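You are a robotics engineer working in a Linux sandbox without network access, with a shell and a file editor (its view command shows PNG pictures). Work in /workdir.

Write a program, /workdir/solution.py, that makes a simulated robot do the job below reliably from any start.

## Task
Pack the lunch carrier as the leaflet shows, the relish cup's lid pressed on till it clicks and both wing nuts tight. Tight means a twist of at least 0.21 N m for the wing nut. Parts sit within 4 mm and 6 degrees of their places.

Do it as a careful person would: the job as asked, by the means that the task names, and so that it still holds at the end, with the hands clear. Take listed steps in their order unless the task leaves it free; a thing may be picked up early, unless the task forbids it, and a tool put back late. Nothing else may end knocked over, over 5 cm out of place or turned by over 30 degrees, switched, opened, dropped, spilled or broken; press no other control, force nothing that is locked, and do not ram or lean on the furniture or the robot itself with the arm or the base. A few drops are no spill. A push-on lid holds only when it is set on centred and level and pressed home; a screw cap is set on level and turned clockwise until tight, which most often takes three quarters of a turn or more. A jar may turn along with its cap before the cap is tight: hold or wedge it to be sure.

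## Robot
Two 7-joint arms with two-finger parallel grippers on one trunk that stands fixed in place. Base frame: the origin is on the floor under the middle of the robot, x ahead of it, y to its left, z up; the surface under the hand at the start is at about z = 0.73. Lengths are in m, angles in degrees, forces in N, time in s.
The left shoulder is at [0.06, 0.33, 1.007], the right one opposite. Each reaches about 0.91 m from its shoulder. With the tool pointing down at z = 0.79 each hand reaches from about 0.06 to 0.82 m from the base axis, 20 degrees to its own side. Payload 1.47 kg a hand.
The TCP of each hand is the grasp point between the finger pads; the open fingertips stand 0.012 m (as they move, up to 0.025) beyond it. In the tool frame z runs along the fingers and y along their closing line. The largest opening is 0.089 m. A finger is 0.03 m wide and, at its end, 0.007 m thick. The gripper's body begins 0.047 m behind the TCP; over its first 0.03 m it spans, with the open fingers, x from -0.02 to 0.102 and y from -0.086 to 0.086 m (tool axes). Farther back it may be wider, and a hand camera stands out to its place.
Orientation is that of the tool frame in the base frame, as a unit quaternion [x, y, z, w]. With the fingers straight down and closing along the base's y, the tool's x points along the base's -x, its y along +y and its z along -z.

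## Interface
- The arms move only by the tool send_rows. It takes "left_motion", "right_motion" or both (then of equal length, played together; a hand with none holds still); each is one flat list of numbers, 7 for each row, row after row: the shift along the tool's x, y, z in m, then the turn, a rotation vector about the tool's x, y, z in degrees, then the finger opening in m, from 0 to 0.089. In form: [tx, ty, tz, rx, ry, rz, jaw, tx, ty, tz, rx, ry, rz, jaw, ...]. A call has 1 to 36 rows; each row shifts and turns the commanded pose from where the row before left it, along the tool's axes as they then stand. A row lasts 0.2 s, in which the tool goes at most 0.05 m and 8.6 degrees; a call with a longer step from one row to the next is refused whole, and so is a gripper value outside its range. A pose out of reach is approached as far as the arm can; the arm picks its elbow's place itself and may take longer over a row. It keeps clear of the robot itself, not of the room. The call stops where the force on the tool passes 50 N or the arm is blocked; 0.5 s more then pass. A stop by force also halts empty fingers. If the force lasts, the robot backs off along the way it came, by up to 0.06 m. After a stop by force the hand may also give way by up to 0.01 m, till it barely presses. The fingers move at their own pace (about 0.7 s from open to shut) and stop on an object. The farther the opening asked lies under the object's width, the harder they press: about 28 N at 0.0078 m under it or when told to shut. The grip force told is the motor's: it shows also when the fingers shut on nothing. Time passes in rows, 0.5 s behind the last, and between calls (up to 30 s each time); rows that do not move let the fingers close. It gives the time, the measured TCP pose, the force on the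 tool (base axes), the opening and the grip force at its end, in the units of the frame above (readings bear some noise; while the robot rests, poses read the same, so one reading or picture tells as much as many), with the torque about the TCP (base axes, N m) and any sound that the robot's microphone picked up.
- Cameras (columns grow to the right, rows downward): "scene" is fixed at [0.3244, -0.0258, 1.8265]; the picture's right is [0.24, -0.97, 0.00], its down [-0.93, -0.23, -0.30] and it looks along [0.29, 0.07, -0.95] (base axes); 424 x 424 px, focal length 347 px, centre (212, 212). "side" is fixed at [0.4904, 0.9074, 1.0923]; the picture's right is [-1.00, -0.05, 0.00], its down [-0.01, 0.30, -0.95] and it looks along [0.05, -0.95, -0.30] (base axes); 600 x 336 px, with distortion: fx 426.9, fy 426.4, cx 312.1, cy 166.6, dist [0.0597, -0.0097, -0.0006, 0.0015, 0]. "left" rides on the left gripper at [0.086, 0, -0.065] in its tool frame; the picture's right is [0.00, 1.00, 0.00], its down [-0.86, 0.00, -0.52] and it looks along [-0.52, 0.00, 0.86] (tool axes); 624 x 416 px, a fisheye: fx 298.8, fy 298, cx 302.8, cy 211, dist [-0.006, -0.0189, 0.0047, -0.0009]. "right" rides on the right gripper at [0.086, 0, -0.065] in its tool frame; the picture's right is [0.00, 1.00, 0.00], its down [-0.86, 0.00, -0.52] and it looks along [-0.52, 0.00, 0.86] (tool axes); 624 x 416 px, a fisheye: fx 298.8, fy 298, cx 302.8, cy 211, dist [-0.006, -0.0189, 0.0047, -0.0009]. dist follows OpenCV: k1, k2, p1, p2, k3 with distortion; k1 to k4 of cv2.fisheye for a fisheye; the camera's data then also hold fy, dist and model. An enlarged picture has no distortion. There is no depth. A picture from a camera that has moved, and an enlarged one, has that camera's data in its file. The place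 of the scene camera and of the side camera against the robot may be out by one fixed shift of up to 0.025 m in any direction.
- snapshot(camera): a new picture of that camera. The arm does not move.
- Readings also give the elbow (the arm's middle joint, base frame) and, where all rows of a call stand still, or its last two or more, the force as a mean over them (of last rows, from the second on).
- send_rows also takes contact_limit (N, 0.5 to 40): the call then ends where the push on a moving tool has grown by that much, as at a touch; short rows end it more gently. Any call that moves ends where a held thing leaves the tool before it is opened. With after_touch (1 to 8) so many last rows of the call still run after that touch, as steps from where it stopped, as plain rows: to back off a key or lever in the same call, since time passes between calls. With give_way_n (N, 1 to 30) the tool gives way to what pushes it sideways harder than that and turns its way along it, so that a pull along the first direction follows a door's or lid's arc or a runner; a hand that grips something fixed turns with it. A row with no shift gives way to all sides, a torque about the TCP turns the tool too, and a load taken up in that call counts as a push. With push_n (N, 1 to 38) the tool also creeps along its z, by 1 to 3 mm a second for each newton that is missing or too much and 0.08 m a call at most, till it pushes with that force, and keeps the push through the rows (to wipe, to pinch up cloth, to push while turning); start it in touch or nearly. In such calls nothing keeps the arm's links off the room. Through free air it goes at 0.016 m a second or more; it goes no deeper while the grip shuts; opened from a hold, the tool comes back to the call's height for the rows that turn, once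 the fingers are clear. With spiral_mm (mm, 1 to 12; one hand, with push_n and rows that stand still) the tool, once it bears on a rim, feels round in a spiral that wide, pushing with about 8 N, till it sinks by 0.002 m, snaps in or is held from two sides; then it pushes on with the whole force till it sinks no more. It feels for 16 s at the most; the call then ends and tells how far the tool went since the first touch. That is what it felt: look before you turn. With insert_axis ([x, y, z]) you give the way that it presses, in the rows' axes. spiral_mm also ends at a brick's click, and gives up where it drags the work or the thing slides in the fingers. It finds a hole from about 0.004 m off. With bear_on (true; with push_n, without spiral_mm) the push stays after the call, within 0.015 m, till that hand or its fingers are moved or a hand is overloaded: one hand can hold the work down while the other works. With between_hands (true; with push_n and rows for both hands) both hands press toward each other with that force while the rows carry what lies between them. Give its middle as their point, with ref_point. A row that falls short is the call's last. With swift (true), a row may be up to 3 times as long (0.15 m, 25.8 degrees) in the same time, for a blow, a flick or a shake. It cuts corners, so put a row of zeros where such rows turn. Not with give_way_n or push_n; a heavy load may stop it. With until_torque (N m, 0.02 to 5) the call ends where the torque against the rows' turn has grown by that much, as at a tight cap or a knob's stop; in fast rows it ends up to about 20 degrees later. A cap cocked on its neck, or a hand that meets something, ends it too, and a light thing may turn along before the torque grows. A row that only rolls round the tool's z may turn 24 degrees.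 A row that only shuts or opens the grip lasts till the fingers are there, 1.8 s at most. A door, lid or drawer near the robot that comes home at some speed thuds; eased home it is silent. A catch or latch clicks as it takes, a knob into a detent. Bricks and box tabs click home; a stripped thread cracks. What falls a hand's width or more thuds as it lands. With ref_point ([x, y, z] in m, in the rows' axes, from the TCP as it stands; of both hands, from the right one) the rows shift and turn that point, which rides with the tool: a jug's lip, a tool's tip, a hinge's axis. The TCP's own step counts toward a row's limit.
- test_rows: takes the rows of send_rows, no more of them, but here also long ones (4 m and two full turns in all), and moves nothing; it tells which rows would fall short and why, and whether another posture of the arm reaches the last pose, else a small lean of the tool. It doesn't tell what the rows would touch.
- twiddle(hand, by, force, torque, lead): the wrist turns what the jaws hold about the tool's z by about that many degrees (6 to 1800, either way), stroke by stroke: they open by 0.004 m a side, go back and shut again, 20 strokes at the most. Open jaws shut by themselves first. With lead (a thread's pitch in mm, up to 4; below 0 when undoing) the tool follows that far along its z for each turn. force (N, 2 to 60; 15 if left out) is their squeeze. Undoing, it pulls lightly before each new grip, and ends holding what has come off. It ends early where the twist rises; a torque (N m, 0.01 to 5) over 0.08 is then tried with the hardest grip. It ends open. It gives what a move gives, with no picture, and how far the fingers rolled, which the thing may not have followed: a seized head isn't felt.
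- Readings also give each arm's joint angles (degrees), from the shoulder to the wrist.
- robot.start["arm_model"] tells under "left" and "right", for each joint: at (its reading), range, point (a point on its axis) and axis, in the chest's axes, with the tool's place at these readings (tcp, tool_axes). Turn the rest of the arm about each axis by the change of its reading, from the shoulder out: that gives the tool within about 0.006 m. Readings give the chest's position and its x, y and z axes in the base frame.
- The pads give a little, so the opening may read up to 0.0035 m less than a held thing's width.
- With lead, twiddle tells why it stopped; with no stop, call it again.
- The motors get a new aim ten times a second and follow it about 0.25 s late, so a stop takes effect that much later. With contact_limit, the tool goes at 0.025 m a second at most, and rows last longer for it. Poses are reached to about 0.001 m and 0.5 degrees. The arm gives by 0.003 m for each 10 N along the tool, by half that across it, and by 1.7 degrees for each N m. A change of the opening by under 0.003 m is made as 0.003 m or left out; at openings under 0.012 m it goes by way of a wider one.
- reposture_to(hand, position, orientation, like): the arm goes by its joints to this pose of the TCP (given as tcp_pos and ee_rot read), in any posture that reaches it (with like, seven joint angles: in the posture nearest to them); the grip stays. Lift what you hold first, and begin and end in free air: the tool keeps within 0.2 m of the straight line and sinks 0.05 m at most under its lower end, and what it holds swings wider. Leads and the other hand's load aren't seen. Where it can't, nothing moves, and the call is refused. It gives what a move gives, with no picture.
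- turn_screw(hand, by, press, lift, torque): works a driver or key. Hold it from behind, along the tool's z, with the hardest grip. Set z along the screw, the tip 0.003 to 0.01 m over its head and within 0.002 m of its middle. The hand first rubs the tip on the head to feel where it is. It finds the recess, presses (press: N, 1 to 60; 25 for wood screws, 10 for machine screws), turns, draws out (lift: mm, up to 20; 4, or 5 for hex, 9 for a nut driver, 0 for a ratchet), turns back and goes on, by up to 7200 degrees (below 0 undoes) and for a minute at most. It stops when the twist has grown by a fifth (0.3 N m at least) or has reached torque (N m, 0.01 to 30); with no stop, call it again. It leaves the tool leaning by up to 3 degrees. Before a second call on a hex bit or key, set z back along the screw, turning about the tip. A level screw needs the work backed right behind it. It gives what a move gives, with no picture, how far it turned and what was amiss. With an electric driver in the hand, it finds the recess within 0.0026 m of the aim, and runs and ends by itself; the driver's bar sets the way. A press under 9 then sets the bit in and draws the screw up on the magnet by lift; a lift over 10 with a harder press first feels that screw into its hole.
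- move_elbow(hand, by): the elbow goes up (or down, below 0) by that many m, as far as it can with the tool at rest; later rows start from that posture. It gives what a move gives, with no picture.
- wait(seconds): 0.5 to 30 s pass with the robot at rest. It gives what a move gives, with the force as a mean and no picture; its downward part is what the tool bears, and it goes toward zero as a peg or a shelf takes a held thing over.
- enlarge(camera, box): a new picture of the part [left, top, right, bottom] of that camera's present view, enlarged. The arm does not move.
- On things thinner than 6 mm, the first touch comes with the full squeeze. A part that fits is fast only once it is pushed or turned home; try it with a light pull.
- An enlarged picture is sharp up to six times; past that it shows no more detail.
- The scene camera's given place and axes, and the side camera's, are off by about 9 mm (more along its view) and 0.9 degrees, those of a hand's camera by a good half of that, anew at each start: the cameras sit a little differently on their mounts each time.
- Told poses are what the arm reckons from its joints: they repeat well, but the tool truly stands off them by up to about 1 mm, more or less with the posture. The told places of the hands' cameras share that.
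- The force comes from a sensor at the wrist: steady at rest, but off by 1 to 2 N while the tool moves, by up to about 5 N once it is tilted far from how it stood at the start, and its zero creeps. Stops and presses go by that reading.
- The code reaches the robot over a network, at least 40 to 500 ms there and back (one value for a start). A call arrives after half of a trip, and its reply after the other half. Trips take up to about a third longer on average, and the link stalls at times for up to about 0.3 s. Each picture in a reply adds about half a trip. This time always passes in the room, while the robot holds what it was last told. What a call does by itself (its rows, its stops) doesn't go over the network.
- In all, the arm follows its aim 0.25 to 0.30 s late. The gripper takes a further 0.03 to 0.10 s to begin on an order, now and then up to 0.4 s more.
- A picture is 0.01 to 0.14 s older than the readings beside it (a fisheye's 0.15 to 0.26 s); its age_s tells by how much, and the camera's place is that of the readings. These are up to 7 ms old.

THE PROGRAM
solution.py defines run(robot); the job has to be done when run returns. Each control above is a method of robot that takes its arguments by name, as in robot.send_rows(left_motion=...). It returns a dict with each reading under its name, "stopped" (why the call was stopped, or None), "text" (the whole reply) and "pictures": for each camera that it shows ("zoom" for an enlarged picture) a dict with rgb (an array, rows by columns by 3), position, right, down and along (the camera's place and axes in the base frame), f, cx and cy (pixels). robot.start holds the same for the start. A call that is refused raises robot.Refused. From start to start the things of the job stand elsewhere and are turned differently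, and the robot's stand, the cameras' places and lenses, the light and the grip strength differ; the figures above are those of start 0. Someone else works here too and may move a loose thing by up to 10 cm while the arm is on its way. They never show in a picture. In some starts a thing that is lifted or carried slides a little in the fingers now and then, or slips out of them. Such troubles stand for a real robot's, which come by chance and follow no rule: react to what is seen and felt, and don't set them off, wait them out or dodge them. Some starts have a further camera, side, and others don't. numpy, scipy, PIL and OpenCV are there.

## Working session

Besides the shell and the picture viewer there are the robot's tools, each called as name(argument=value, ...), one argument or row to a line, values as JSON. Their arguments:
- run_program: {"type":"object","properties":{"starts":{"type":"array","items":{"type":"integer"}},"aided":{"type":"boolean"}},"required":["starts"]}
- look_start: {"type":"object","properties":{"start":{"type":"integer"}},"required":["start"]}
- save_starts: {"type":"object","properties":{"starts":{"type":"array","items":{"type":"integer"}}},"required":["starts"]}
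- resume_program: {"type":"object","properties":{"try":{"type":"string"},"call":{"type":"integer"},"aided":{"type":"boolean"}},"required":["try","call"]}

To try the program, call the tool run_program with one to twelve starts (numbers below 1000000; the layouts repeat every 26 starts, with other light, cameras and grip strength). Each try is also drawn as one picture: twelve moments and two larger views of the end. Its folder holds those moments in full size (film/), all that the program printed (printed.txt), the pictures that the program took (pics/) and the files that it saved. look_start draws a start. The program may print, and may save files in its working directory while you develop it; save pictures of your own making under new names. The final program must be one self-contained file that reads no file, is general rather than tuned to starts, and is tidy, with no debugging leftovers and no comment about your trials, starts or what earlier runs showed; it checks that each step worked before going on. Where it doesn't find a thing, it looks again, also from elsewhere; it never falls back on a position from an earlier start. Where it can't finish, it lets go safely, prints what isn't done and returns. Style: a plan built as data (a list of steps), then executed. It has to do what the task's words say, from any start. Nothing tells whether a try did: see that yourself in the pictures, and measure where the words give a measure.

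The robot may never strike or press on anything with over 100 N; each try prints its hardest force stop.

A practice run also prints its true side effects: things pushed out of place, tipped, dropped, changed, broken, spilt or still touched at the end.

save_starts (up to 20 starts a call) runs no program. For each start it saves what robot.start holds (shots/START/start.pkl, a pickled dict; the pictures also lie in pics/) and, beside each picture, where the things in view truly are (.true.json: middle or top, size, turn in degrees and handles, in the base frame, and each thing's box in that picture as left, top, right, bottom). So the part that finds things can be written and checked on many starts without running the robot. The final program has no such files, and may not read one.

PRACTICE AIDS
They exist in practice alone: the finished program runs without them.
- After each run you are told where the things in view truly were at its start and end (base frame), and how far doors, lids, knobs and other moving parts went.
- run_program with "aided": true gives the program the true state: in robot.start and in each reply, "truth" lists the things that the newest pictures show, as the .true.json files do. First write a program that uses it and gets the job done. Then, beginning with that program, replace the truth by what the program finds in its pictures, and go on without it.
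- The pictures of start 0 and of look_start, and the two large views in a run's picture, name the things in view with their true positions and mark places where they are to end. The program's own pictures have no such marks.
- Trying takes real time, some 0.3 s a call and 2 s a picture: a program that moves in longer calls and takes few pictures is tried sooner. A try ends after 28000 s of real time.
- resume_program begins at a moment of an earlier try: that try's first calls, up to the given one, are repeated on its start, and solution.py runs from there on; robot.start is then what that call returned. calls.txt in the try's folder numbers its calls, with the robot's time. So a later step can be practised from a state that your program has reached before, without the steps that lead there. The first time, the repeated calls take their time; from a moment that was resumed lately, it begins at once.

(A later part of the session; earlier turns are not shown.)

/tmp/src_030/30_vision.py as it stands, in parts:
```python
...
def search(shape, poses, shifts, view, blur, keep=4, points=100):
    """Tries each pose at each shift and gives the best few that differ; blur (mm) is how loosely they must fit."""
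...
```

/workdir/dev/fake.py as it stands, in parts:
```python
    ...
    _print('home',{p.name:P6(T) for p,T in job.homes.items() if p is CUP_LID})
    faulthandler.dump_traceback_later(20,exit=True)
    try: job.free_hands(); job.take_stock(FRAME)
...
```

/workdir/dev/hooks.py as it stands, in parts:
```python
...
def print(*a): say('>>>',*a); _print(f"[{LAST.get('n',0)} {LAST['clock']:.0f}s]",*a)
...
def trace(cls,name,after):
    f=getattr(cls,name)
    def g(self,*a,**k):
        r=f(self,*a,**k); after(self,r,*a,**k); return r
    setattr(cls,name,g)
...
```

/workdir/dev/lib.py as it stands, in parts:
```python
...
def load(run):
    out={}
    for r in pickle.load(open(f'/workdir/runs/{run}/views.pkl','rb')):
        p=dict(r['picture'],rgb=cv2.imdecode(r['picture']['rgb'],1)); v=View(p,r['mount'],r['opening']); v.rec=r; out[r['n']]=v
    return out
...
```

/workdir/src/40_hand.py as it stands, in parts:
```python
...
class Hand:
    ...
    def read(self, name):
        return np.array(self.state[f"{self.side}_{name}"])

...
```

View /tmp/m.png

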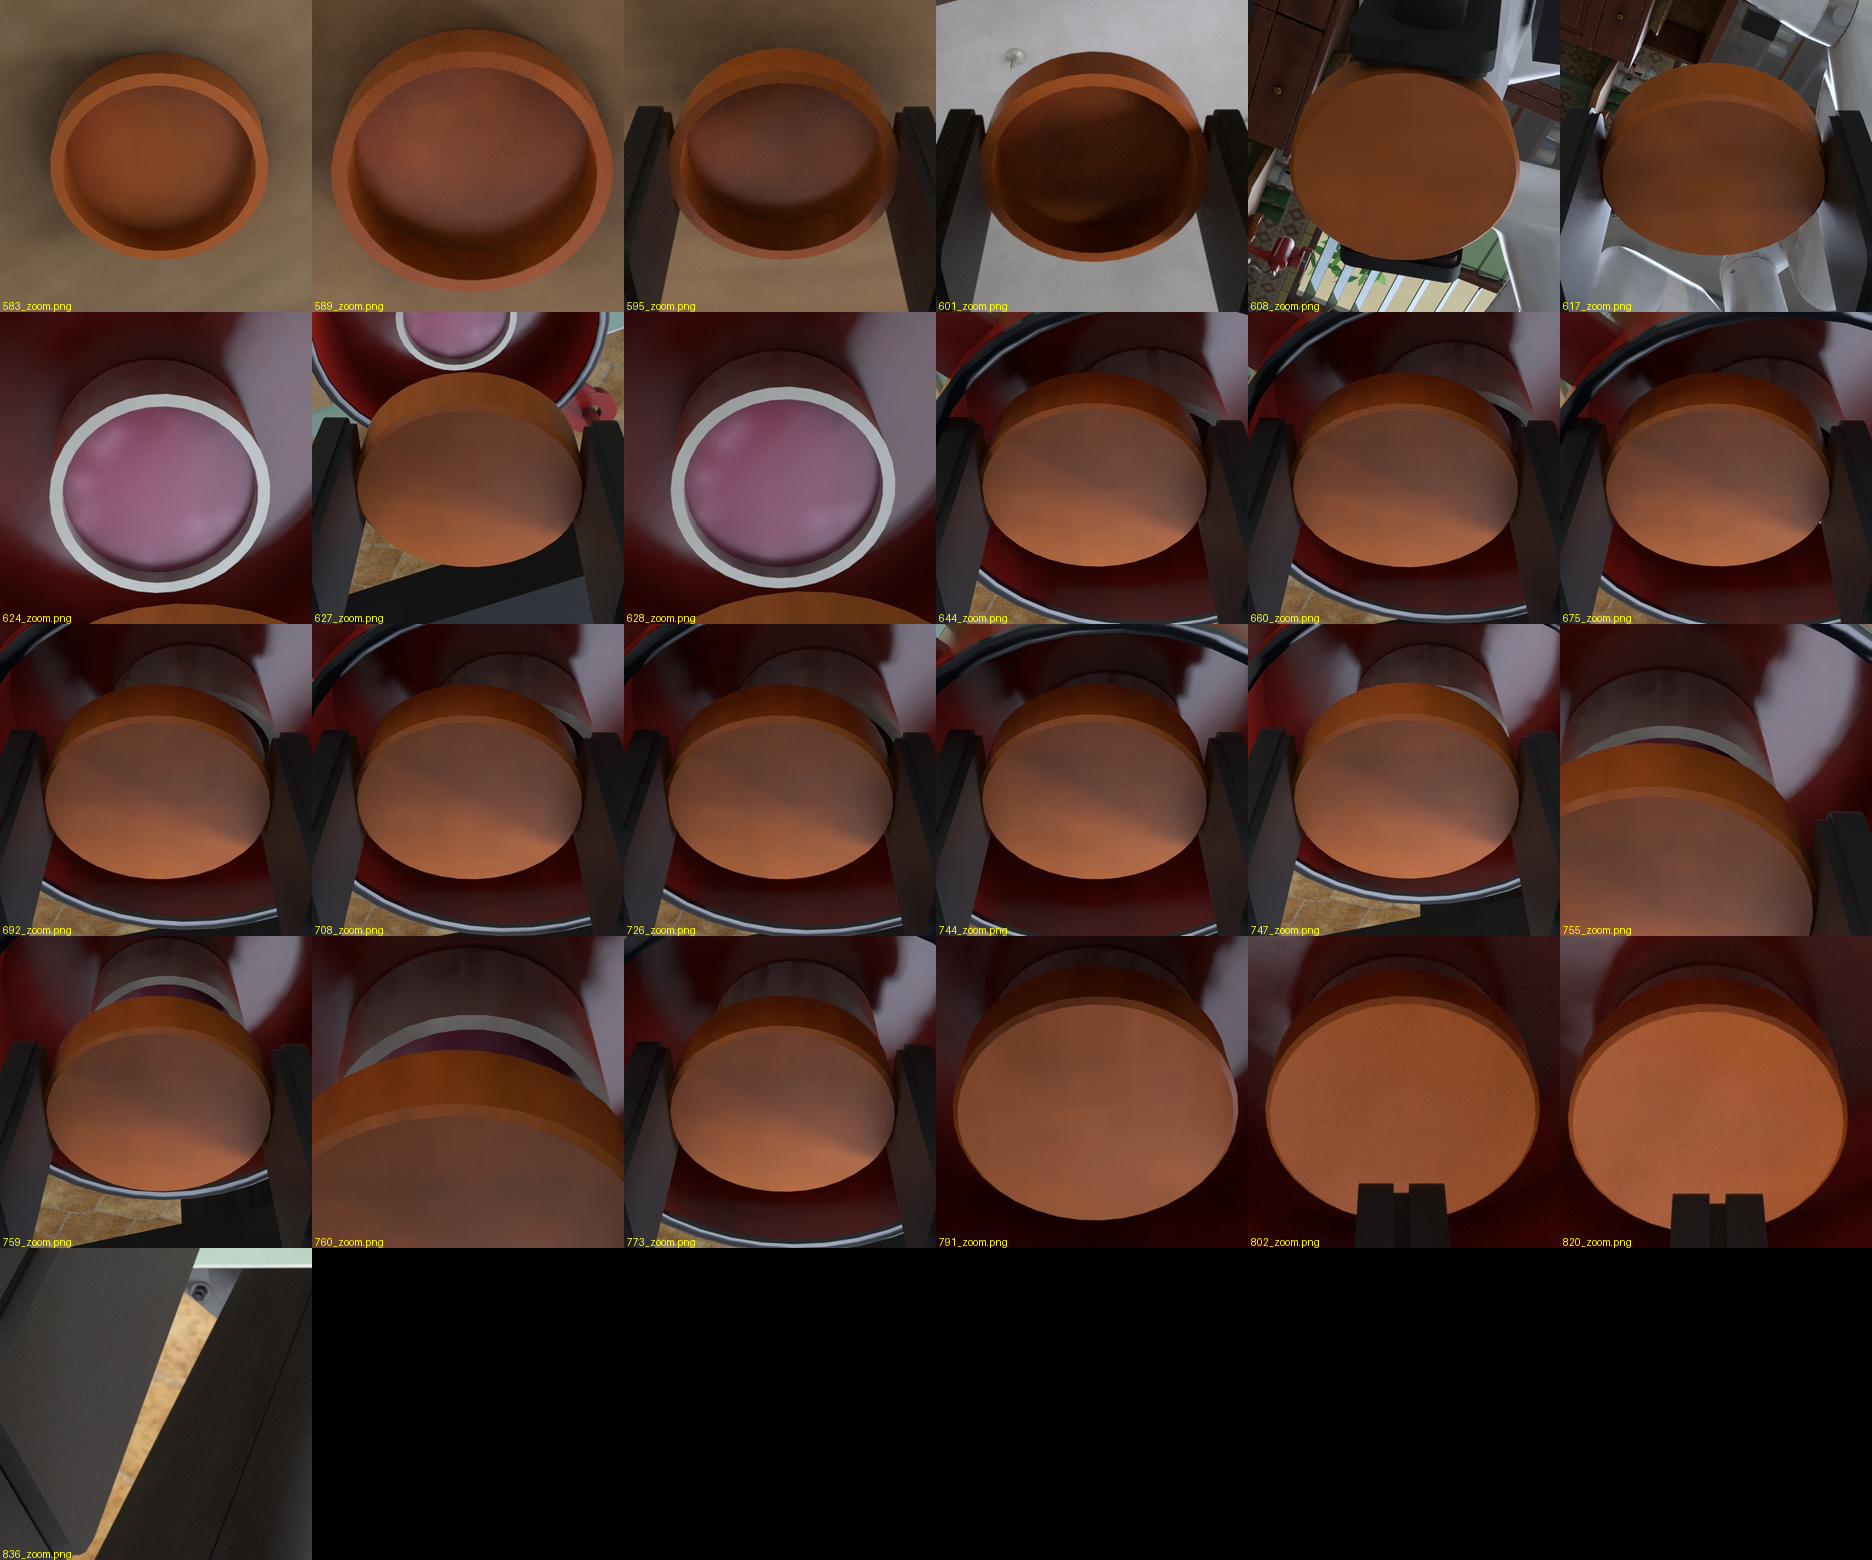

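```bash
cd /tmp && sed -i 's/dump_traceback_later(20/dump_traceback_later(4/' /workdir/dev/fake.py; timeout 60 python -u /workdir/dev/fake.py /workdir/runs/032_start111/ck_{686,732,760,783,807}.txt 2>/dev/null | cut -c1-240; cd /workdir; python - <<'EOF'
import json,glob,numpy as np
exec(open('/workdir/dev/lib.py').read())
for f in sorted(glob.glob('/workdir/runs/032_start111/pics/*_zoom.json'))[4:26]:
    d=json.load(open(f)); print(f[-13:-5],np.array(d['position'])*1000,np.array(d['along']))
EOF
```

```text
/workdir/runs/032_start111/ck_686.txt packed ['relish cup'] aimed relish cup lid out ['left']
    red pan [553.  -76.6 848.1] y30.7 t0.3
    relish cup [553.7 -76.8 859.8] y40.0 t0.2
    left [564.2 -64.4 908.4] y-17.3 t178.4 load relish cup lid [563.9 -64.7 884. ] y62.9 t1.2 [175.1 -71.6 -90.2  72.9 -72.5  93.5  51.4] 0.0529 17.7 strain 0.0001649148891518122
    right [ 419.  -479.  1031.4] y-22.4 t179.3 load None None [ 12.7 -20.8 -29.8 124.2 -11.3  74.   10.2] 0.0608 0.0 strain 4.9904127470329165e-11
/workdir/runs/032_start111/ck_732.txt packed ['relish cup', 'relish cup lid'] aimed None out ['left']
    red pan [553.  -76.6 848.1] y30.7 t0.3
    relish cup [555.4 -66.  859.8] y40.0 t0.2
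    relish cup lid [555.9 -66.1 875.8] y59.8 t0.0
    left [557.5 -63.8 924.7] y-19.7 t178.7 load None None [175.1 -67.3 -92.9  73.3 -67.9  92.6  48.8] 0.0612 0.0 strain 0.00011669816865732815
    right [ 419.  -479.  1031.4] y-22.4 t179.3 load None None [ 12.7 -20.8 -29.8 124.2 -11.3  74.   10.2] 0.0608 0.0 strain 4.9904127470329165e-11
/workdir/runs/032_start111/ck_760.txt packed ['relish cup'] aimed relish cup lid out ['right']
    red pan [553.  -76.6 848.1] y30.7 t0.3
    relish cup [555.4 -66.  859.8] y40.0 t0.2
    relish cup lid [551.5 -67.7 874. ] y59.8 t0.2
    left [ 418.6  479.3 1030.4] y22.4 t179.6 load None None [ 80.2 -75.1 -54.6 118.3 -58.2 111.4  51.9] 0.0612 0.0 strain 3.1422059194252262e-12
    right [554.  -65.7 949.4] y59.9 t179.5 load None None [ 36.7  18.6  -9.8  96.2   2.9  65.7 -33.7] 0.0 21.1 strain 0.0009644188071056897
/workdir/runs/032_start111/ck_783.txt packed ['relish cup'] aimed relish cup lid out ['right']
    red pan [553.  -76.6 848.1] y30.7 t0.3
    relish cup [555.4 -66.  859.8] y40.0 t0.2
    relish cup lid [552.4 -67.1 872.1] y59.8 t6.6
    left [ 418.6  479.3 1030.8] y22.5 t179.6 load None None [ 12.4 -20.9 -29.9 124.2 -10.6  74.    9.5] 0.0889 0.0 strain 1.2013645478566575e-12
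    right [ 502.3  -77.4 1039.8] y-0.4 t159.7 load None None [ 34.5  -6.8  -0.7 118.2 -14.1  52.2  41.2] 0.0889 0.0 strain 0.002877087112878039
/workdir/runs/032_start111/ck_807.txt packed ['relish cup'] aimed relish cup lid out ['right']
    red pan [553.  -76.6 848.1] y30.7 t0.3
    relish cup [555.4 -66.  859.8] y40.0 t0.2
    left [ 418.3  479.4 1030.6] y22.7 t179.5 load None None [ 11.2 -20.4 -29.  124.1 -10.1  73.8   9.1] 0.0608 0.1 strain 1.7154958806645255e-14
    right [555.7 -65.7 970.5] y80.0 t178.8 load relish cup lid [555.7 -66.1 946.4] y59.7 t0.2 [ 44.7  18.  -19.9  94.7   7.5  67.8 -57. ] 0.0529 17.0 strain 0.007582426618510876
home {'relish cup lid': '[570.3 144.  750.3] y0.0 t179.6'}
595_zoom [640.2 134.8 860.1] [-0.38  0.04 -0.93]
601_zoom [ 524.6 -163.5  995.2] [0.15 0.86 0.49]
608_zoom [ 634.6   43.2 1060.9] [-0.53 -0.85  0.07]
617_zoom [ 633.1    2.5 1055.1] [-0.53 -0.85  0.07]
624_zoom [ 633.1  -96.5 1052.2] [-0.49  0.09 -0.87]
627_zoom [ 633.9  -96.2 1049. ] [-0.49  0.09 -0.87]
628_zoom [ 633.9  -96.2 1049.1] [-0.49  0.09 -0.87]
644_zoom [644.  -89.7 975.2] [-0.48  0.15 -0.86]
660_zoom [642.8 -91.4 977.6] [-0.48  0.15 -0.86]
675_zoom [647.8 -87.9 975.3] [-0.48  0.14 -0.86]
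692_zoom [639.3 -92.5 977.7] [-0.48  0.15 -0.87]
708_zoom [642.6 -90.6 977.6] [-0.48  0.15 -0.87]
726_zoom [639.6 -92.1 974.6] [-0.48  0.15 -0.86]
744_zoom [645.8 -88.5 974.6] [-0.48  0.13 -0.87]
747_zoom [646.9 -86.  990.1] [-0.48  0.13 -0.87]
755_zoom [640.5 -91.  990.4] [-0.48  0.15 -0.87]
759_zoom [639.1 -91.3 992.7] [-0.48  0.15 -0.87]
760_zoom [639.1 -91.3 992.7] [-0.48  0.15 -0.87]
773_zoom [636.9 -92.8 973.7] [-0.47  0.17 -0.86]
791_zoom [637.7 -92.  990.9] [-0.47  0.16 -0.87]
802_zoom [ 597.1   10.4 1010.5] [-0.26 -0.46 -0.85]
820_zoom [ 597.3    9.6 1013.1] [-0.26 -0.45 -0.85]
```

```bash
cd /workdir; python - <<'EOF'
import re,glob,numpy as np
np.set_printoptions(suppress=True,linewidth=200,precision=0)
from scipy.spatial.transform import Rotation as R
for run in sorted(glob.glob('runs/030_*')):
    J=[];D=[]
    for l in open(run+'/log.txt'):
        m=re.search(r'ee_=\[(.*?)\].*joi=\[(.*?)\]',l)
        if m:
            J.append(eval(m.group(2))); D.append(R.from_quat(eval(m.group(1))).as_matrix()[2,2]<-0.85)
    J=np.array(J);D=np.array(D)
    print(run[-3:],'down',J[D].min(0),J[D].max(0),'| leaning',*((J[~D].min(0),J[~D].max(0)) if (~D).any() else ()))
EOF
python - <<'EOF'
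import re,glob,numpy as np
E=[]
for run in sorted(glob.glob('/workdir/runs/030_*')):
    for l in open(run+'/trace.txt'):
        m=re.search(r'lined \[(.*?)\]',l)
        if m: E.append(np.hypot(*[float(x) for x in m.group(1).split()][:2]))
print(len(E),np.percentile(E,[50,90,99,100]))
EOF
```

```text
106 down [ -66.  -59.  -59.   47.  -50.   36. -139.] [ 78.  58.  91. 126.  20.  98. 147.] | leaning [-16. -18. -39.  47. -62.  60. -53.] [ 91.  63.   9. 147.  96. 107. 121.]
107 down [ -20.  -25.  -44.   48.  -20.   35. -136.] [ 51.  56.  52. 126.  14.  86. 140.] | leaning [-14. -21. -40.  68.  56.  53.  35.] [ 47.  44.  13. 143. 102. 109.  69.]
108 down [ -16.  -24.  -41.   47.  -21.   40. -104.] [ 45.  64.  25. 124.  13.  86. 141.] | leaning [ -6. -12. -21.  57. -81.  46. -49.] [ 67.  54.  -3. 138. 112. 119. 132.]
109 down [ -17.  -28.  -50.   48.  -35.   36. -143.] [ 67.  65.  39. 130.  29.  90. 136.] | leaning [ -8. -32. -48.  69. -78.  33. -65.] [ 65.  54.  -6. 146. 108. 110.  75.]
110 down [ -25.  -30.  -51.   46.  -31.   31. -132.] [ 62.  60.  60. 124.  53.  94. 152.] | leaning [-14.  23. -21.  49.  59.  70. -37.] [ 20.  55.  19. 107.  90. 107.  73.]
111 down [  2. -35. -65.  47. -28.  36. -73.] [ 69.  68.  15. 130.  33.  88.  83.] | leaning
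112 down [ -22.  -30.  -50.   46.  -34.   36. -150.] [ 55.  58.  26. 136.  26.  92. 142.] | leaning [-21.  -6. -39.  62. -95.  57. -60.] [ 51.  52.  17. 131. 101. 117.  66.]
113 down [ -24.  -44.  -63.   48.  -36.   36. -122.] [ 84.  57.  53. 127.  18.  93. 139.] | leaning [-15. -27. -40.  48. -93.  45. -65.] [ 58.  59.  17. 138. 111. 108.  74.]
114 down [ -13.  -39.  -56.   47.  -31.   35. -116.] [ 71.  66.  20. 137.  27.  89. 135.] | leaning [ -6.  -3. -30.  45.  65.  50. -47.] [ 51.  61. -10. 130. 112. 122.  68.]
115 down [ -10.  -32.  -73.   47.  -26.   36. -131.] [ 76.  61.  12. 125.  40.  98. 135.] | leaning [-10. -12. -61.  71.  64.  56. -47.] [ 59.  50.  14. 138. 103. 116.  66.]
116 down [-173.  -72. -118.   46.  -45.   38. -144.] [175.  60. 154. 139.  50.  95. 135.] | leaning [-109.  -62.  -40.   64.  -54.   52. -125.] [ 46.  94. 161. 138. 107. 126. -28.]
117 down [ -61.  -30.  -49.   47.  -39.   34. -129.] [ 61.  62.  77. 136.  12.  96.  88.] | leaning [ -13.    1.  -26.   68.  -91.   58. -131.] [ 56.  54.  26. 126.  89. 123.  62.]
487 [0.41231056 0.76157731 0.90553851 1.02956301]
```

```bash
cd /workdir; cat build.sh; wc -l src/*; cat src/10_geometry.py src/20_gripper.py src/25_parts.py
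```

```text
#!/bin/bash
# usage: build.sh [dev files...]  -> solution.py
cd /workdir; cat src/*.py "$@" > solution.py; python -m py_compile solution.py && wc -l solution.py
  228 src/10_geometry.py
   37 src/20_gripper.py
  176 src/25_parts.py
  217 src/30_vision.py
  147 src/35_finding.py
  245 src/40_hand.py
  110 src/45_grips.py
  694 src/50_job.py
   62 src/60_plan.py
 1916 total
import contextlib
import functools
import itertools
import re
from dataclasses import dataclass

import cv2
import numpy as np
from scipy.spatial.transform import Rotation

MM = 0.001
X, Y, Z = np.eye(3)


# ---------------------------------------------------------------- geometry

def unit(v):
    return np.asarray(v, float) / (np.linalg.norm(v, axis=-1, keepdims=True) + 1e-12)


def rot(axis, degrees):
    return Rotation.from_rotvec(unit(axis) * degrees, degrees=True).as_matrix()


def pose(place=(0, 0, 0), axes=np.eye(3)):
    T = np.eye(4)
    T[:3, :3], T[:3, 3] = axes, place
    return T


def turn(axis, degrees):
    return pose(axes=rot(axis, degrees))


def inv(T):
    return pose(-T[:3, :3].T @ T[:3, 3], T[:3, :3].T)


def carry(T, points):
    return np.asarray(points, float) @ T[:3, :3].T + T[:3, 3]


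def shifted(T, by):
    return pose(by) @ T


def twist(v):
    return pose(v[:3], Rotation.from_rotvec(v[3:]).as_matrix())


def untwist(T):
    return np.r_[T[:3, 3], Rotation.from_matrix(T[:3, :3]).as_rotvec()]


def gap(A, B):
    """Distance (m) and angle (degrees) between two poses."""
    v = untwist(inv(A) @ B)
    return np.linalg.norm(v[:3]), np.degrees(np.linalg.norm(v[3:]))


def angle_between(a, b):
    return np.degrees(np.arccos(np.clip(unit(a) @ unit(b), -1, 1)))


def wrap(degrees, period=360):
    return (degrees + period / 2) % period - period / 2


def yaw_of(T):
    return np.degrees(np.arctan2(T[1, 0], T[0, 0]))


def tilt_of(T):
    return np.degrees(np.arccos(np.clip(T[2, 2], -1, 1)))


def level(place, yaw):
    return pose(place, rot(Z, yaw))


def levelled(T):
    return level(T[:3, 3], yaw_of(T))


def flat(v):
    return np.array([v[0], v[1], 0.0])


def blend(A, B, share):
    v = untwist(inv(A) @ B)
    return A @ twist(v * share)


def leeway(shift, rise, tilt, yaw):
    """How far a fit may leave its guess, in mm and degrees of the thing's own axes."""
    return np.r_[np.array([shift, shift, rise]) * MM, np.radians([tilt, tilt, yaw])] + 1e-7


def grid(*axes):
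    return np.stack(np.meshgrid(*axes, indexing="ij"), -1).reshape(-1, len(axes))


def span(half, step):
    n = int(round(half / step))
    return np.arange(-n, n + 1) * step


class Convex:
    """A convex solid: the points with normals @ point <= offsets."""

    def __init__(self, normals, offsets):
        self.normals, self.offsets = normals, offsets

    def blocks(self, eye, points):
        rays = points - eye
        rates = rays @ self.normals.T + 1e-12
        cuts = (self.offsets - self.normals @ eye) / rates
        enter, leave = np.where(rates < 0, cuts, 0).max(1), np.where(rates > 0, cuts, 1).min(1)
        return (np.minimum(leave, 1) - np.maximum(enter, 0)) * np.linalg.norm(rays, axis=1) > 0.4 * MM


class Box(Convex):
    """A solid box, given by its ranges in mm."""

    def __init__(self, x, y, z):
        self.low, self.high = np.sort(np.array([x, y, z], float) * MM, axis=1).T
        super().__init__(np.vstack([np.eye(3), -np.eye(3)]), np.r_[self.high, -self.low])

    def distance(self, points):
        out = np.maximum(self.low - points, points - self.high)
        return np.linalg.norm(np.maximum(out, 0), axis=1) + np.minimum(out.max(1), 0)

    def skin(self, step=6 * MM):
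        points = grid(*[np.linspace(a, b, int((b - a) / step) + 2) for a, b in zip(self.low, self.high)])
        return points[self.distance(points) > -1e-6]


class Plate(Convex):
    """A convex polygon in the xz plane, with a thickness to both sides; given in mm."""

    def __init__(self, corners, half):
        self.corners = np.array([(x, y, z) for y in (-half, half) for x, z in corners]) * MM
        ring = self.corners[:len(corners)]
        normals = unit(np.cross(np.roll(ring, -1, 0) - ring, Y))
        normals *= np.sign(((ring - ring.mean(0)) * normals).sum(1))[:, None]
        super().__init__(np.vstack([normals, Y, -Y]), np.r_[(normals * ring).sum(1), half * MM, half * MM])

    def skin(self):
        return self.corners


class Drum:
    """A solid upright cylinder, given in mm."""

    def __init__(self, radius, z, x=0):
        self.radius, self.z, self.centre = radius * MM, np.array(z) * MM, np.array([x * MM, 0])

    def blocks(self, eye, points):
        rays = points - eye + 1e-12
        start = eye[:2] - self.centre
        a, b = (rays[:, :2] ** 2).sum(1), rays[:, :2] @ start
        root = np.sqrt(np.maximum(b * b - a * (start @ start - self.radius ** 2), 0))
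        ends = np.sort((self.z[:, None] - eye[2]) / rays[:, 2], axis=0)
        enter, leave = np.maximum((-b - root) / a, ends[0]), np.minimum((-b + root) / a, ends[1])
        return (np.minimum(leave, 1) - np.maximum(enter, 0)) * np.linalg.norm(rays, axis=1) > 0.4 * MM

    def skin(self, step=6 * MM):
        a = np.linspace(0, 2 * np.pi, int(2 * np.pi * self.radius / step) + 4, endpoint=False)
        ring = self.centre + self.radius * np.c_[np.cos(a), np.sin(a)]
        heights = np.linspace(*self.z, int(np.ptp(self.z) / step) + 2)
        return np.vstack([np.c_[ring, np.full(len(a), z)] for z in heights])


class Bowl(Drum):
    """A drum that can be seen into from above, within the inner radius and down to its floor."""

    def __init__(self, radius, z, inner, floor):
        super().__init__(radius, z)
        self.inner, self.floor = inner * MM, floor * MM

    def blocks(self, eye, points):
        mouth = eye + (points - eye) * (self.z[1] - eye[2]) / (points[:, 2:] - eye[2] + 1e-12)
        within = np.maximum(np.hypot(*mouth[:, :2].T), np.hypot(*points[:, :2].T)) < self.inner
        return super().blocks(eye, points) & ~(within & (points[:, 2] > self.floor))


def hidden(solids, eye, points):
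    out = np.zeros(len(points), bool)
    for solid in solids:
        out |= solid.blocks(eye, points)
    return out


# Outlines are arrays with a row for each point: its place, then its tangent. They are given in mm.

def arc(centre, radius, n, start=0, end=360):
    a = np.radians(start + (np.arange(n) + 0.5) * (end - start) / n)
    out = np.c_[np.cos(a), np.sin(a), 0 * a]
    return np.c_[(centre + radius * out) * MM, np.cross(Z, out)]


def line(a, b, n):
    a, b = np.array(a, float), np.array(b, float)
    return np.c_[(a + (np.arange(n)[:, None] + 0.5) / n * (b - a)) * MM, np.tile(unit(b - a), (n, 1))]


def flanks(eye, x, radius, z, n):
    """The two side lines of an upright cylinder, as seen from eye."""
    to = eye[:2] / MM - (x, 0)
    far = np.linalg.norm(to)
    if far < 1.5 * radius:
        return np.zeros((0, 6))
    angles = np.arctan2(to[1], to[0]) + np.array([-1, 1]) * np.arccos(radius / far)
    feet = [(x + radius * np.cos(a), radius * np.sin(a)) for a in angles]
    return np.vstack([line((*foot, z[0]), (*foot, z[1]), n) for foot in feet])


def near_arc(eye, radius, z, n):
    """The part of a circle round the z axis that faces the eye."""
    far = np.hypot(*eye[:2]) / MM
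    if far < 1.15 * radius:
        return np.zeros((0, 6))
    middle, half = np.degrees(np.arctan2(eye[1], eye[0])), np.degrees(np.arccos(radius / far))
    return arc((0, 0, z), radius, n, middle - half, middle + half)


def placed(T, outline):
    return np.c_[carry(T, outline[:, :3]), outline[:, 3:] @ T[:3, :3].T]


# ---------------------------------------------------------------- the gripper

WIDE_OPEN = 0.089
CAMERA_MOUNT = pose((0.0864, 0, -0.0644), rot(Y, -31.15) @ rot(Z, 90))


def fingertip(opening):
    """How far the fingertips stand beyond the TCP; the linkage draws them back as it opens."""
    return np.sqrt(0.055 ** 2 - (opening / 2 - 0.0089) ** 2) - 0.0305


def finger_solids(opening, margin=0.0):
    inner, tip, m = opening / 2 / MM, fingertip(opening) / MM, margin
    return [Box((-wide - m, wide + m), (side * (inner + near - m), side * (inner + far + m)), (back, tip - short + m))
            for side in (-1, 1)
            for wide, near, far, back, short in ((15.8, 0, 7, tip - 40, 0), (8, 0, 14, tip - 40, 10),
                                                 (17, 0, 23, -50, 37), (12, 0, 44, -85, 52))]


BODY_SOLIDS = [Box((-24, 24), (-53, 53), (-75, -46)), Box((-31, 31), (-53, 53), (-115, -75)),
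               Box((-42, 42), (-53, 53), (-200, -115)), Box((-59, -30), (-20, 20), (-125, -76))]
CAMERA_SOLIDS = [Box((70, 112), (-20, 20), (-100, -52)), Box((30, 80), (-12, 12), (-135, -80))]


def finger_outline(opening):
    """The edges of the fingers that the hand's own camera sees against the background."""
    tip, parts = fingertip(opening) / MM - 0.2, []
    for side in (-1, 1):
        def at(x, out, back):
            return x, side * (opening / 2 / MM + out), tip - back

        parts += [line(at(-14.6, 0.05, 3), at(-14.6, 0.05, 33), 16), line(at(15.8, 3, 1), at(15.8, 5.2, 1), 4),
                  line(at(15.8, 7.06, 3), at(15.8, 7.06, 10), 6), line(at(-11, 0.05, 0), at(11, 0.05, 0), 10),
                  line(at(7.6, 14.1, 16), at(7.6, 14.1, 35), 12), line(at(7.6, 11.5, 9.87), at(7.6, 13.5, 9.87), 4)]
    return np.vstack(parts)


# ---------------------------------------------------------------- the parts (own axes: z up from the foot, in mm)

SIDES = (-1, 1)
ROD_X, ROD_TOP = 74, 200


def toppled(height, radius):
    """How a round part rests upside down, and how on its side."""
    return [[pose(height * MM * Z, rot(X, 180))], [pose(np.array([0, height / 2, radius]) * MM, rot(X, 90))]]


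class Shape:
    """What a part looks like. plan is a flat outline by which it is searched for, period its symmetry in degrees
    (0 if it is round), patch some points of its own colour and grain (mm) the size of its details. fallen holds
    groups of like poses in which it can rest on a level top other than upright."""

    period, colour, solids, grain, fallen = 180, None, [], 2.0, []
    marks = patch = np.zeros((1, 3))

    @property
    def leeway(self):
        return leeway(4, 4, 3, 4 if self.period else 0)

    def paint(self, eye):
        """Some points on the side that faces the eye, and their colour."""
        return self.patch, self.colour

    def outline(self, eye):
        edges = self.edges(eye)
        return edges[~hidden(self.solids, eye, edges[:, :3])]

    def skin(self):
        return np.vstack([solid.skin() for solid in self.solids])


class Rod(Shape):
    """The threaded end of a rod, with its axes at the tip."""

    name, period, grain, leeway = "rod", 0, 0.3, leeway(1, 1, 0, 0)
    profile = [(2, 0), (2.45, -1)] + [ring for k in range(1, 7) for ring in ((3.02, -k - 0.5), (2.55, -k - 1))]

    def edges(self, eye):
        front = np.degrees(np.arctan2(eye[1], eye[0]))
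        if angle_between(eye, Z) < 60:
            return np.vstack([arc((0, 0, 0), 2, 20), arc((0, 0, -1.8), 3.03, 12, front + 100, front + 260),
                              flanks(eye, 0, 3.03, (-13, -3), 7), flanks(eye, 0, 3, (-40, -17), 4),
                              near_arc(eye, 3, -13.8, 6)])
        across = rot(Z, front) @ Y
        teeth = [line(s * r * across + z * Z, s * r2 * across + z2 * Z, 5 if z == 0 else 1)
                 for s in SIDES for (r, z), (r2, z2) in zip(self.profile, self.profile[1:])]
        top = front if eye[2] < 0 else front + 180
        return np.vstack(teeth + [arc((0, 0, 0), 2, 14, top - 70, top + 70)]
                         + [arc((0, 0, z), r, 3, front - 60, front + 60) for r, z in self.profile[2::2]])


class Frame(Shape):
    name, leeway = "frame", leeway(4, 1, 0, 4)
    plan = np.vstack([arc((0, 0, 3), 60, 20, a, a + 140) for a in (20, 200)]
                     + [line((s * 62, t * 13, 3), (s * 85, t * 13, 3), 6) for s in SIDES for t in SIDES]
                     + [line((s * 86, -11, 3), (s * 86, 11, 3), 6) for s in SIDES])
    solids = ([Drum(59.5, (0, 2.5)), Box((-85.5, 85.5), (-12.5, 12.5), (0, 2.5))]
              + [Drum(2.7, (0, ROD_TOP), s * ROD_X) for s in SIDES])

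    def edges(self, eye):
        return np.vstack([self.plan] + [flanks(eye, s * ROD_X, 3, (15, ROD_TOP - 2), 10) for s in SIDES])


class Pan(Shape):
    marks = grid([-ROD_X, ROD_X], [0], [28]) * MM
    plan = np.vstack([arc((0, 0, 41), 56.1, 44), arc((0, 0, 41), 52.1, 44)]
                     + [arc((s * ROD_X, 0, 34), 4.12, 12) for s in SIDES]
                     + [arc((s * ROD_X, 0, 34), 10.97, 16, 90 * (1 - s) - 115, 90 * (1 - s) + 115) for s in SIDES]
                     + [line((s * 58, t * 8.9, 34), (s * 66, t * 8.9, 34), 3) for s in SIDES for t in SIDES])
    patch = np.vstack([arc((s * ROD_X, 0, 34), 7.5, 12) for s in SIDES])[:, :3]
    solids = ([Bowl(55.6, (4, 40.7), 52, 6), Drum(51, (0, 4))] + [Drum(10.7, (28, 33.8), s * ROD_X) for s in SIDES]
              + [Box((s * 55, s * 70), (-8.7, 8.7), (28, 33.8)) for s in SIDES])

    def __init__(self, name, colour):
        self.name, self.colour = name, colour

    def edges(self, eye):
        return np.vstack([self.plan, flanks(eye, 0, 55.7, (8, 26), 4), near_arc(eye, 55.7, 4.4, 12)])


class Cup(Shape):
    name, period, colour, fallen = "relish cup", 0, (150, 50, 80), toppled(24, 23)
    plan = np.vstack([arc((0, 0, 24), 22.95, 32), arc((0, 0, 24), 20.4, 32)])
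    patch = arc((0, 0, 20), 9, 16)[:, :3]
    solids = [Drum(22.8, (2.2, 23.8)), Drum(20.8, (0.2, 2.2))]

    def paint(self, eye):
        return (self.patch, self.colour) if angle_between(eye, Z) < 70 else (self.patch - 16 * MM * Z, (200, 185, 165))

    def edges(self, eye):
        return np.vstack([self.plan, flanks(eye, 0, 23, (4, 22), 6), arc((0, 0, 2), 23, 34), arc((0, 0, 0), 21, 30)])


class CupLid(Shape):
    name, period, colour, fallen = "relish cup lid", 0, (210, 95, 30), toppled(12, 26.5)
    plan = arc((0, 0, 11.1), 26.45, 48)
    patch = arc((0, 0, 8), 12, 16)[:, :3]
    solids = [Drum(26.2, (0.2, 10.9))]

    def paint(self, eye):
        return self.patch, self.colour if eye[2] > 0 else (165, 85, 45)

    def edges(self, eye):
        return np.vstack([self.plan, flanks(eye, 0, 26.5, (1, 10), 4), arc((0, 0, 0), 26.5, 44), arc((0, 0, 0), 23.2, 44)])


class PanLid(Shape):
    name, period, colour = "pan lid", 0, (200, 190, 170)
    plan = arc((0, 0, 7.9), 55.9, 64)
    patch = arc((0, 0, 8), 38, 24)[:, :3]
    solids = [Drum(55.5, (4, 7.7)), Drum(51, (0, 4)), Drum(10.5, (8, 24)), Drum(12.2, (24, 26.8))]

    def edges(self, eye):
        return np.vstack([self.plan, arc((0, 0, 27), 12.4, 24), flanks(eye, 0, 10.7, (10, 22), 4),
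                          near_arc(eye, 10.7, 8.7, 12)])


class Handle(Shape):
    name, colour = "handle", (140, 75, 55)
    fallen = [[turn(X, droop) @ pose((0, 33 * MM, 12 * MM), rot(X, 90)) for droop in (0, 9, 18, -12)]]
    marks = grid([-ROD_X, ROD_X], [0], [31]) * MM
    plan = np.vstack([line((-84, s * 12, 35), (84, s * 12, 35), 28) for s in SIDES]
                     + [line((s * 85.9, -11, 35), (s * 85.9, 11, 35), 8) for s in SIDES]
                     + [arc((s * ROD_X, 0, 35), 4, 16) for s in SIDES])
    patch = line((-16, 0, 73), (16, 0, 73), 12)[:, :3]
    solids = ([Box((-85.7, 85.7), (-11.8, 11.8), (31, 34.8)), Box((-20.5, 20.5), (-5.5, 5.5), (66.5, 77.5)),
               Box((-32, 32), (-2.5, 2.5), (69, 75))]
              + [Box((s * 81, s * 85.7), (-11.8, 11.8), (0, 31)) for s in SIDES]
              + [Drum(2.6, (35, 70), s * 30) for s in SIDES])

    def edges(self, eye):
        to = eye / MM - (0, 0, 72)
        angles = np.arctan2(to[2], to[1]) + np.array(SIDES) * np.arccos(min(1, 7.4 / np.hypot(*to[1:])))
        wood = [line((-12, y, 72 + z), (12, y, 72 + z), 8) for y, z in 7.4 * np.c_[np.cos(angles), np.sin(angles)]]
        for s in SIDES:
            middle = np.degrees(np.arctan2(to[1], -to[2])) + 180 * (s * to[0] > 21)
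            end = pose((s * 21.4 * MM, 0, 72 * MM), rot(Y, 90))
            wood.append(placed(end, arc(0, 6.3, 14, middle - 65, middle + 65)))
        face = np.sign(to[1]) * 11.9
        side = [line((-79, face, 31), (79, face, 31), 20)] + [line((s * x, face, 2), (s * x, face, 29), 6)
                                                              for s in SIDES for x in (81.9, 85.9)]
        posts = [flanks(eye, s * 30, 2.9, (42, 62), 4) for s in SIDES]
        return np.vstack([self.plan] + wood + posts + (side if abs(unit(to)[1]) > 0.6 else []))


class Nut(Shape):
    colour, grain, leeway = (145, 105, 35), 0.9, leeway(4, 4, 5, 10)
    fallen = [[pose((0, 9.5 * MM, 7 * MM), rot(X, 90) @ rot(Z, roll)) for roll in (-17, 0, 17)]]
    wing = [(4.6, 0.3), (11, 0.3), (16, 7.1), (16, 16.3), (14.3, 18.7), (10.8, 18.7), (8.3, 17.1), (4.6, 7.6)]
    patch = grid([-13, -11, -9, 9, 11, 13], [0], [7, 10, 13]) * MM

    def __init__(self, name):
        self.name = name
        self.solids = [Drum(6.85, (0.1, 8.9))] + [Plate([(s * x * 0.99, z) for x, z in self.wing], 1.75) for s in SIDES]
        self.fixed = np.vstack(
            [arc((0, 0, z), 7, 8, a, a + 130) for z in (0, 9) for a in (25, 205)]
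            + [line((s * a[0], y, a[1]), (s * b[0], y, b[1]), n) for s in SIDES for y in (-1.88, 1.88)
               for a, b, n in zip(self.wing, self.wing[1:], (2, 5, 6, 1, 2, 1, 6))]
            + [line((s * 6.75, y, 1), (s * 6.75, y, 8), 3) for s in SIDES for y in (-1.95, 1.95)])

    def edges(self, eye):
        return np.vstack([self.fixed, flanks(eye, 0, 7, (0.5, 8.5), 4)] + [arc((0, 0, z), 3.27, 12) for z in (0, 9)])


ROD, FRAME, CUP, CUP_LID, PAN_LID, HANDLE = Rod(), Frame(), Cup(), CupLid(), PanLid(), Handle()
NUTS = [Nut("first wing nut"), Nut("second wing nut")]
BLUE, YELLOW = Pan("blue pan", (40, 60, 140)), Pan("yellow pan", (215, 165, 35))
GREEN, RED = Pan("green pan", (60, 120, 70)), Pan("red pan", (160, 40, 35))
PANS = [BLUE, YELLOW, GREEN, RED]
```

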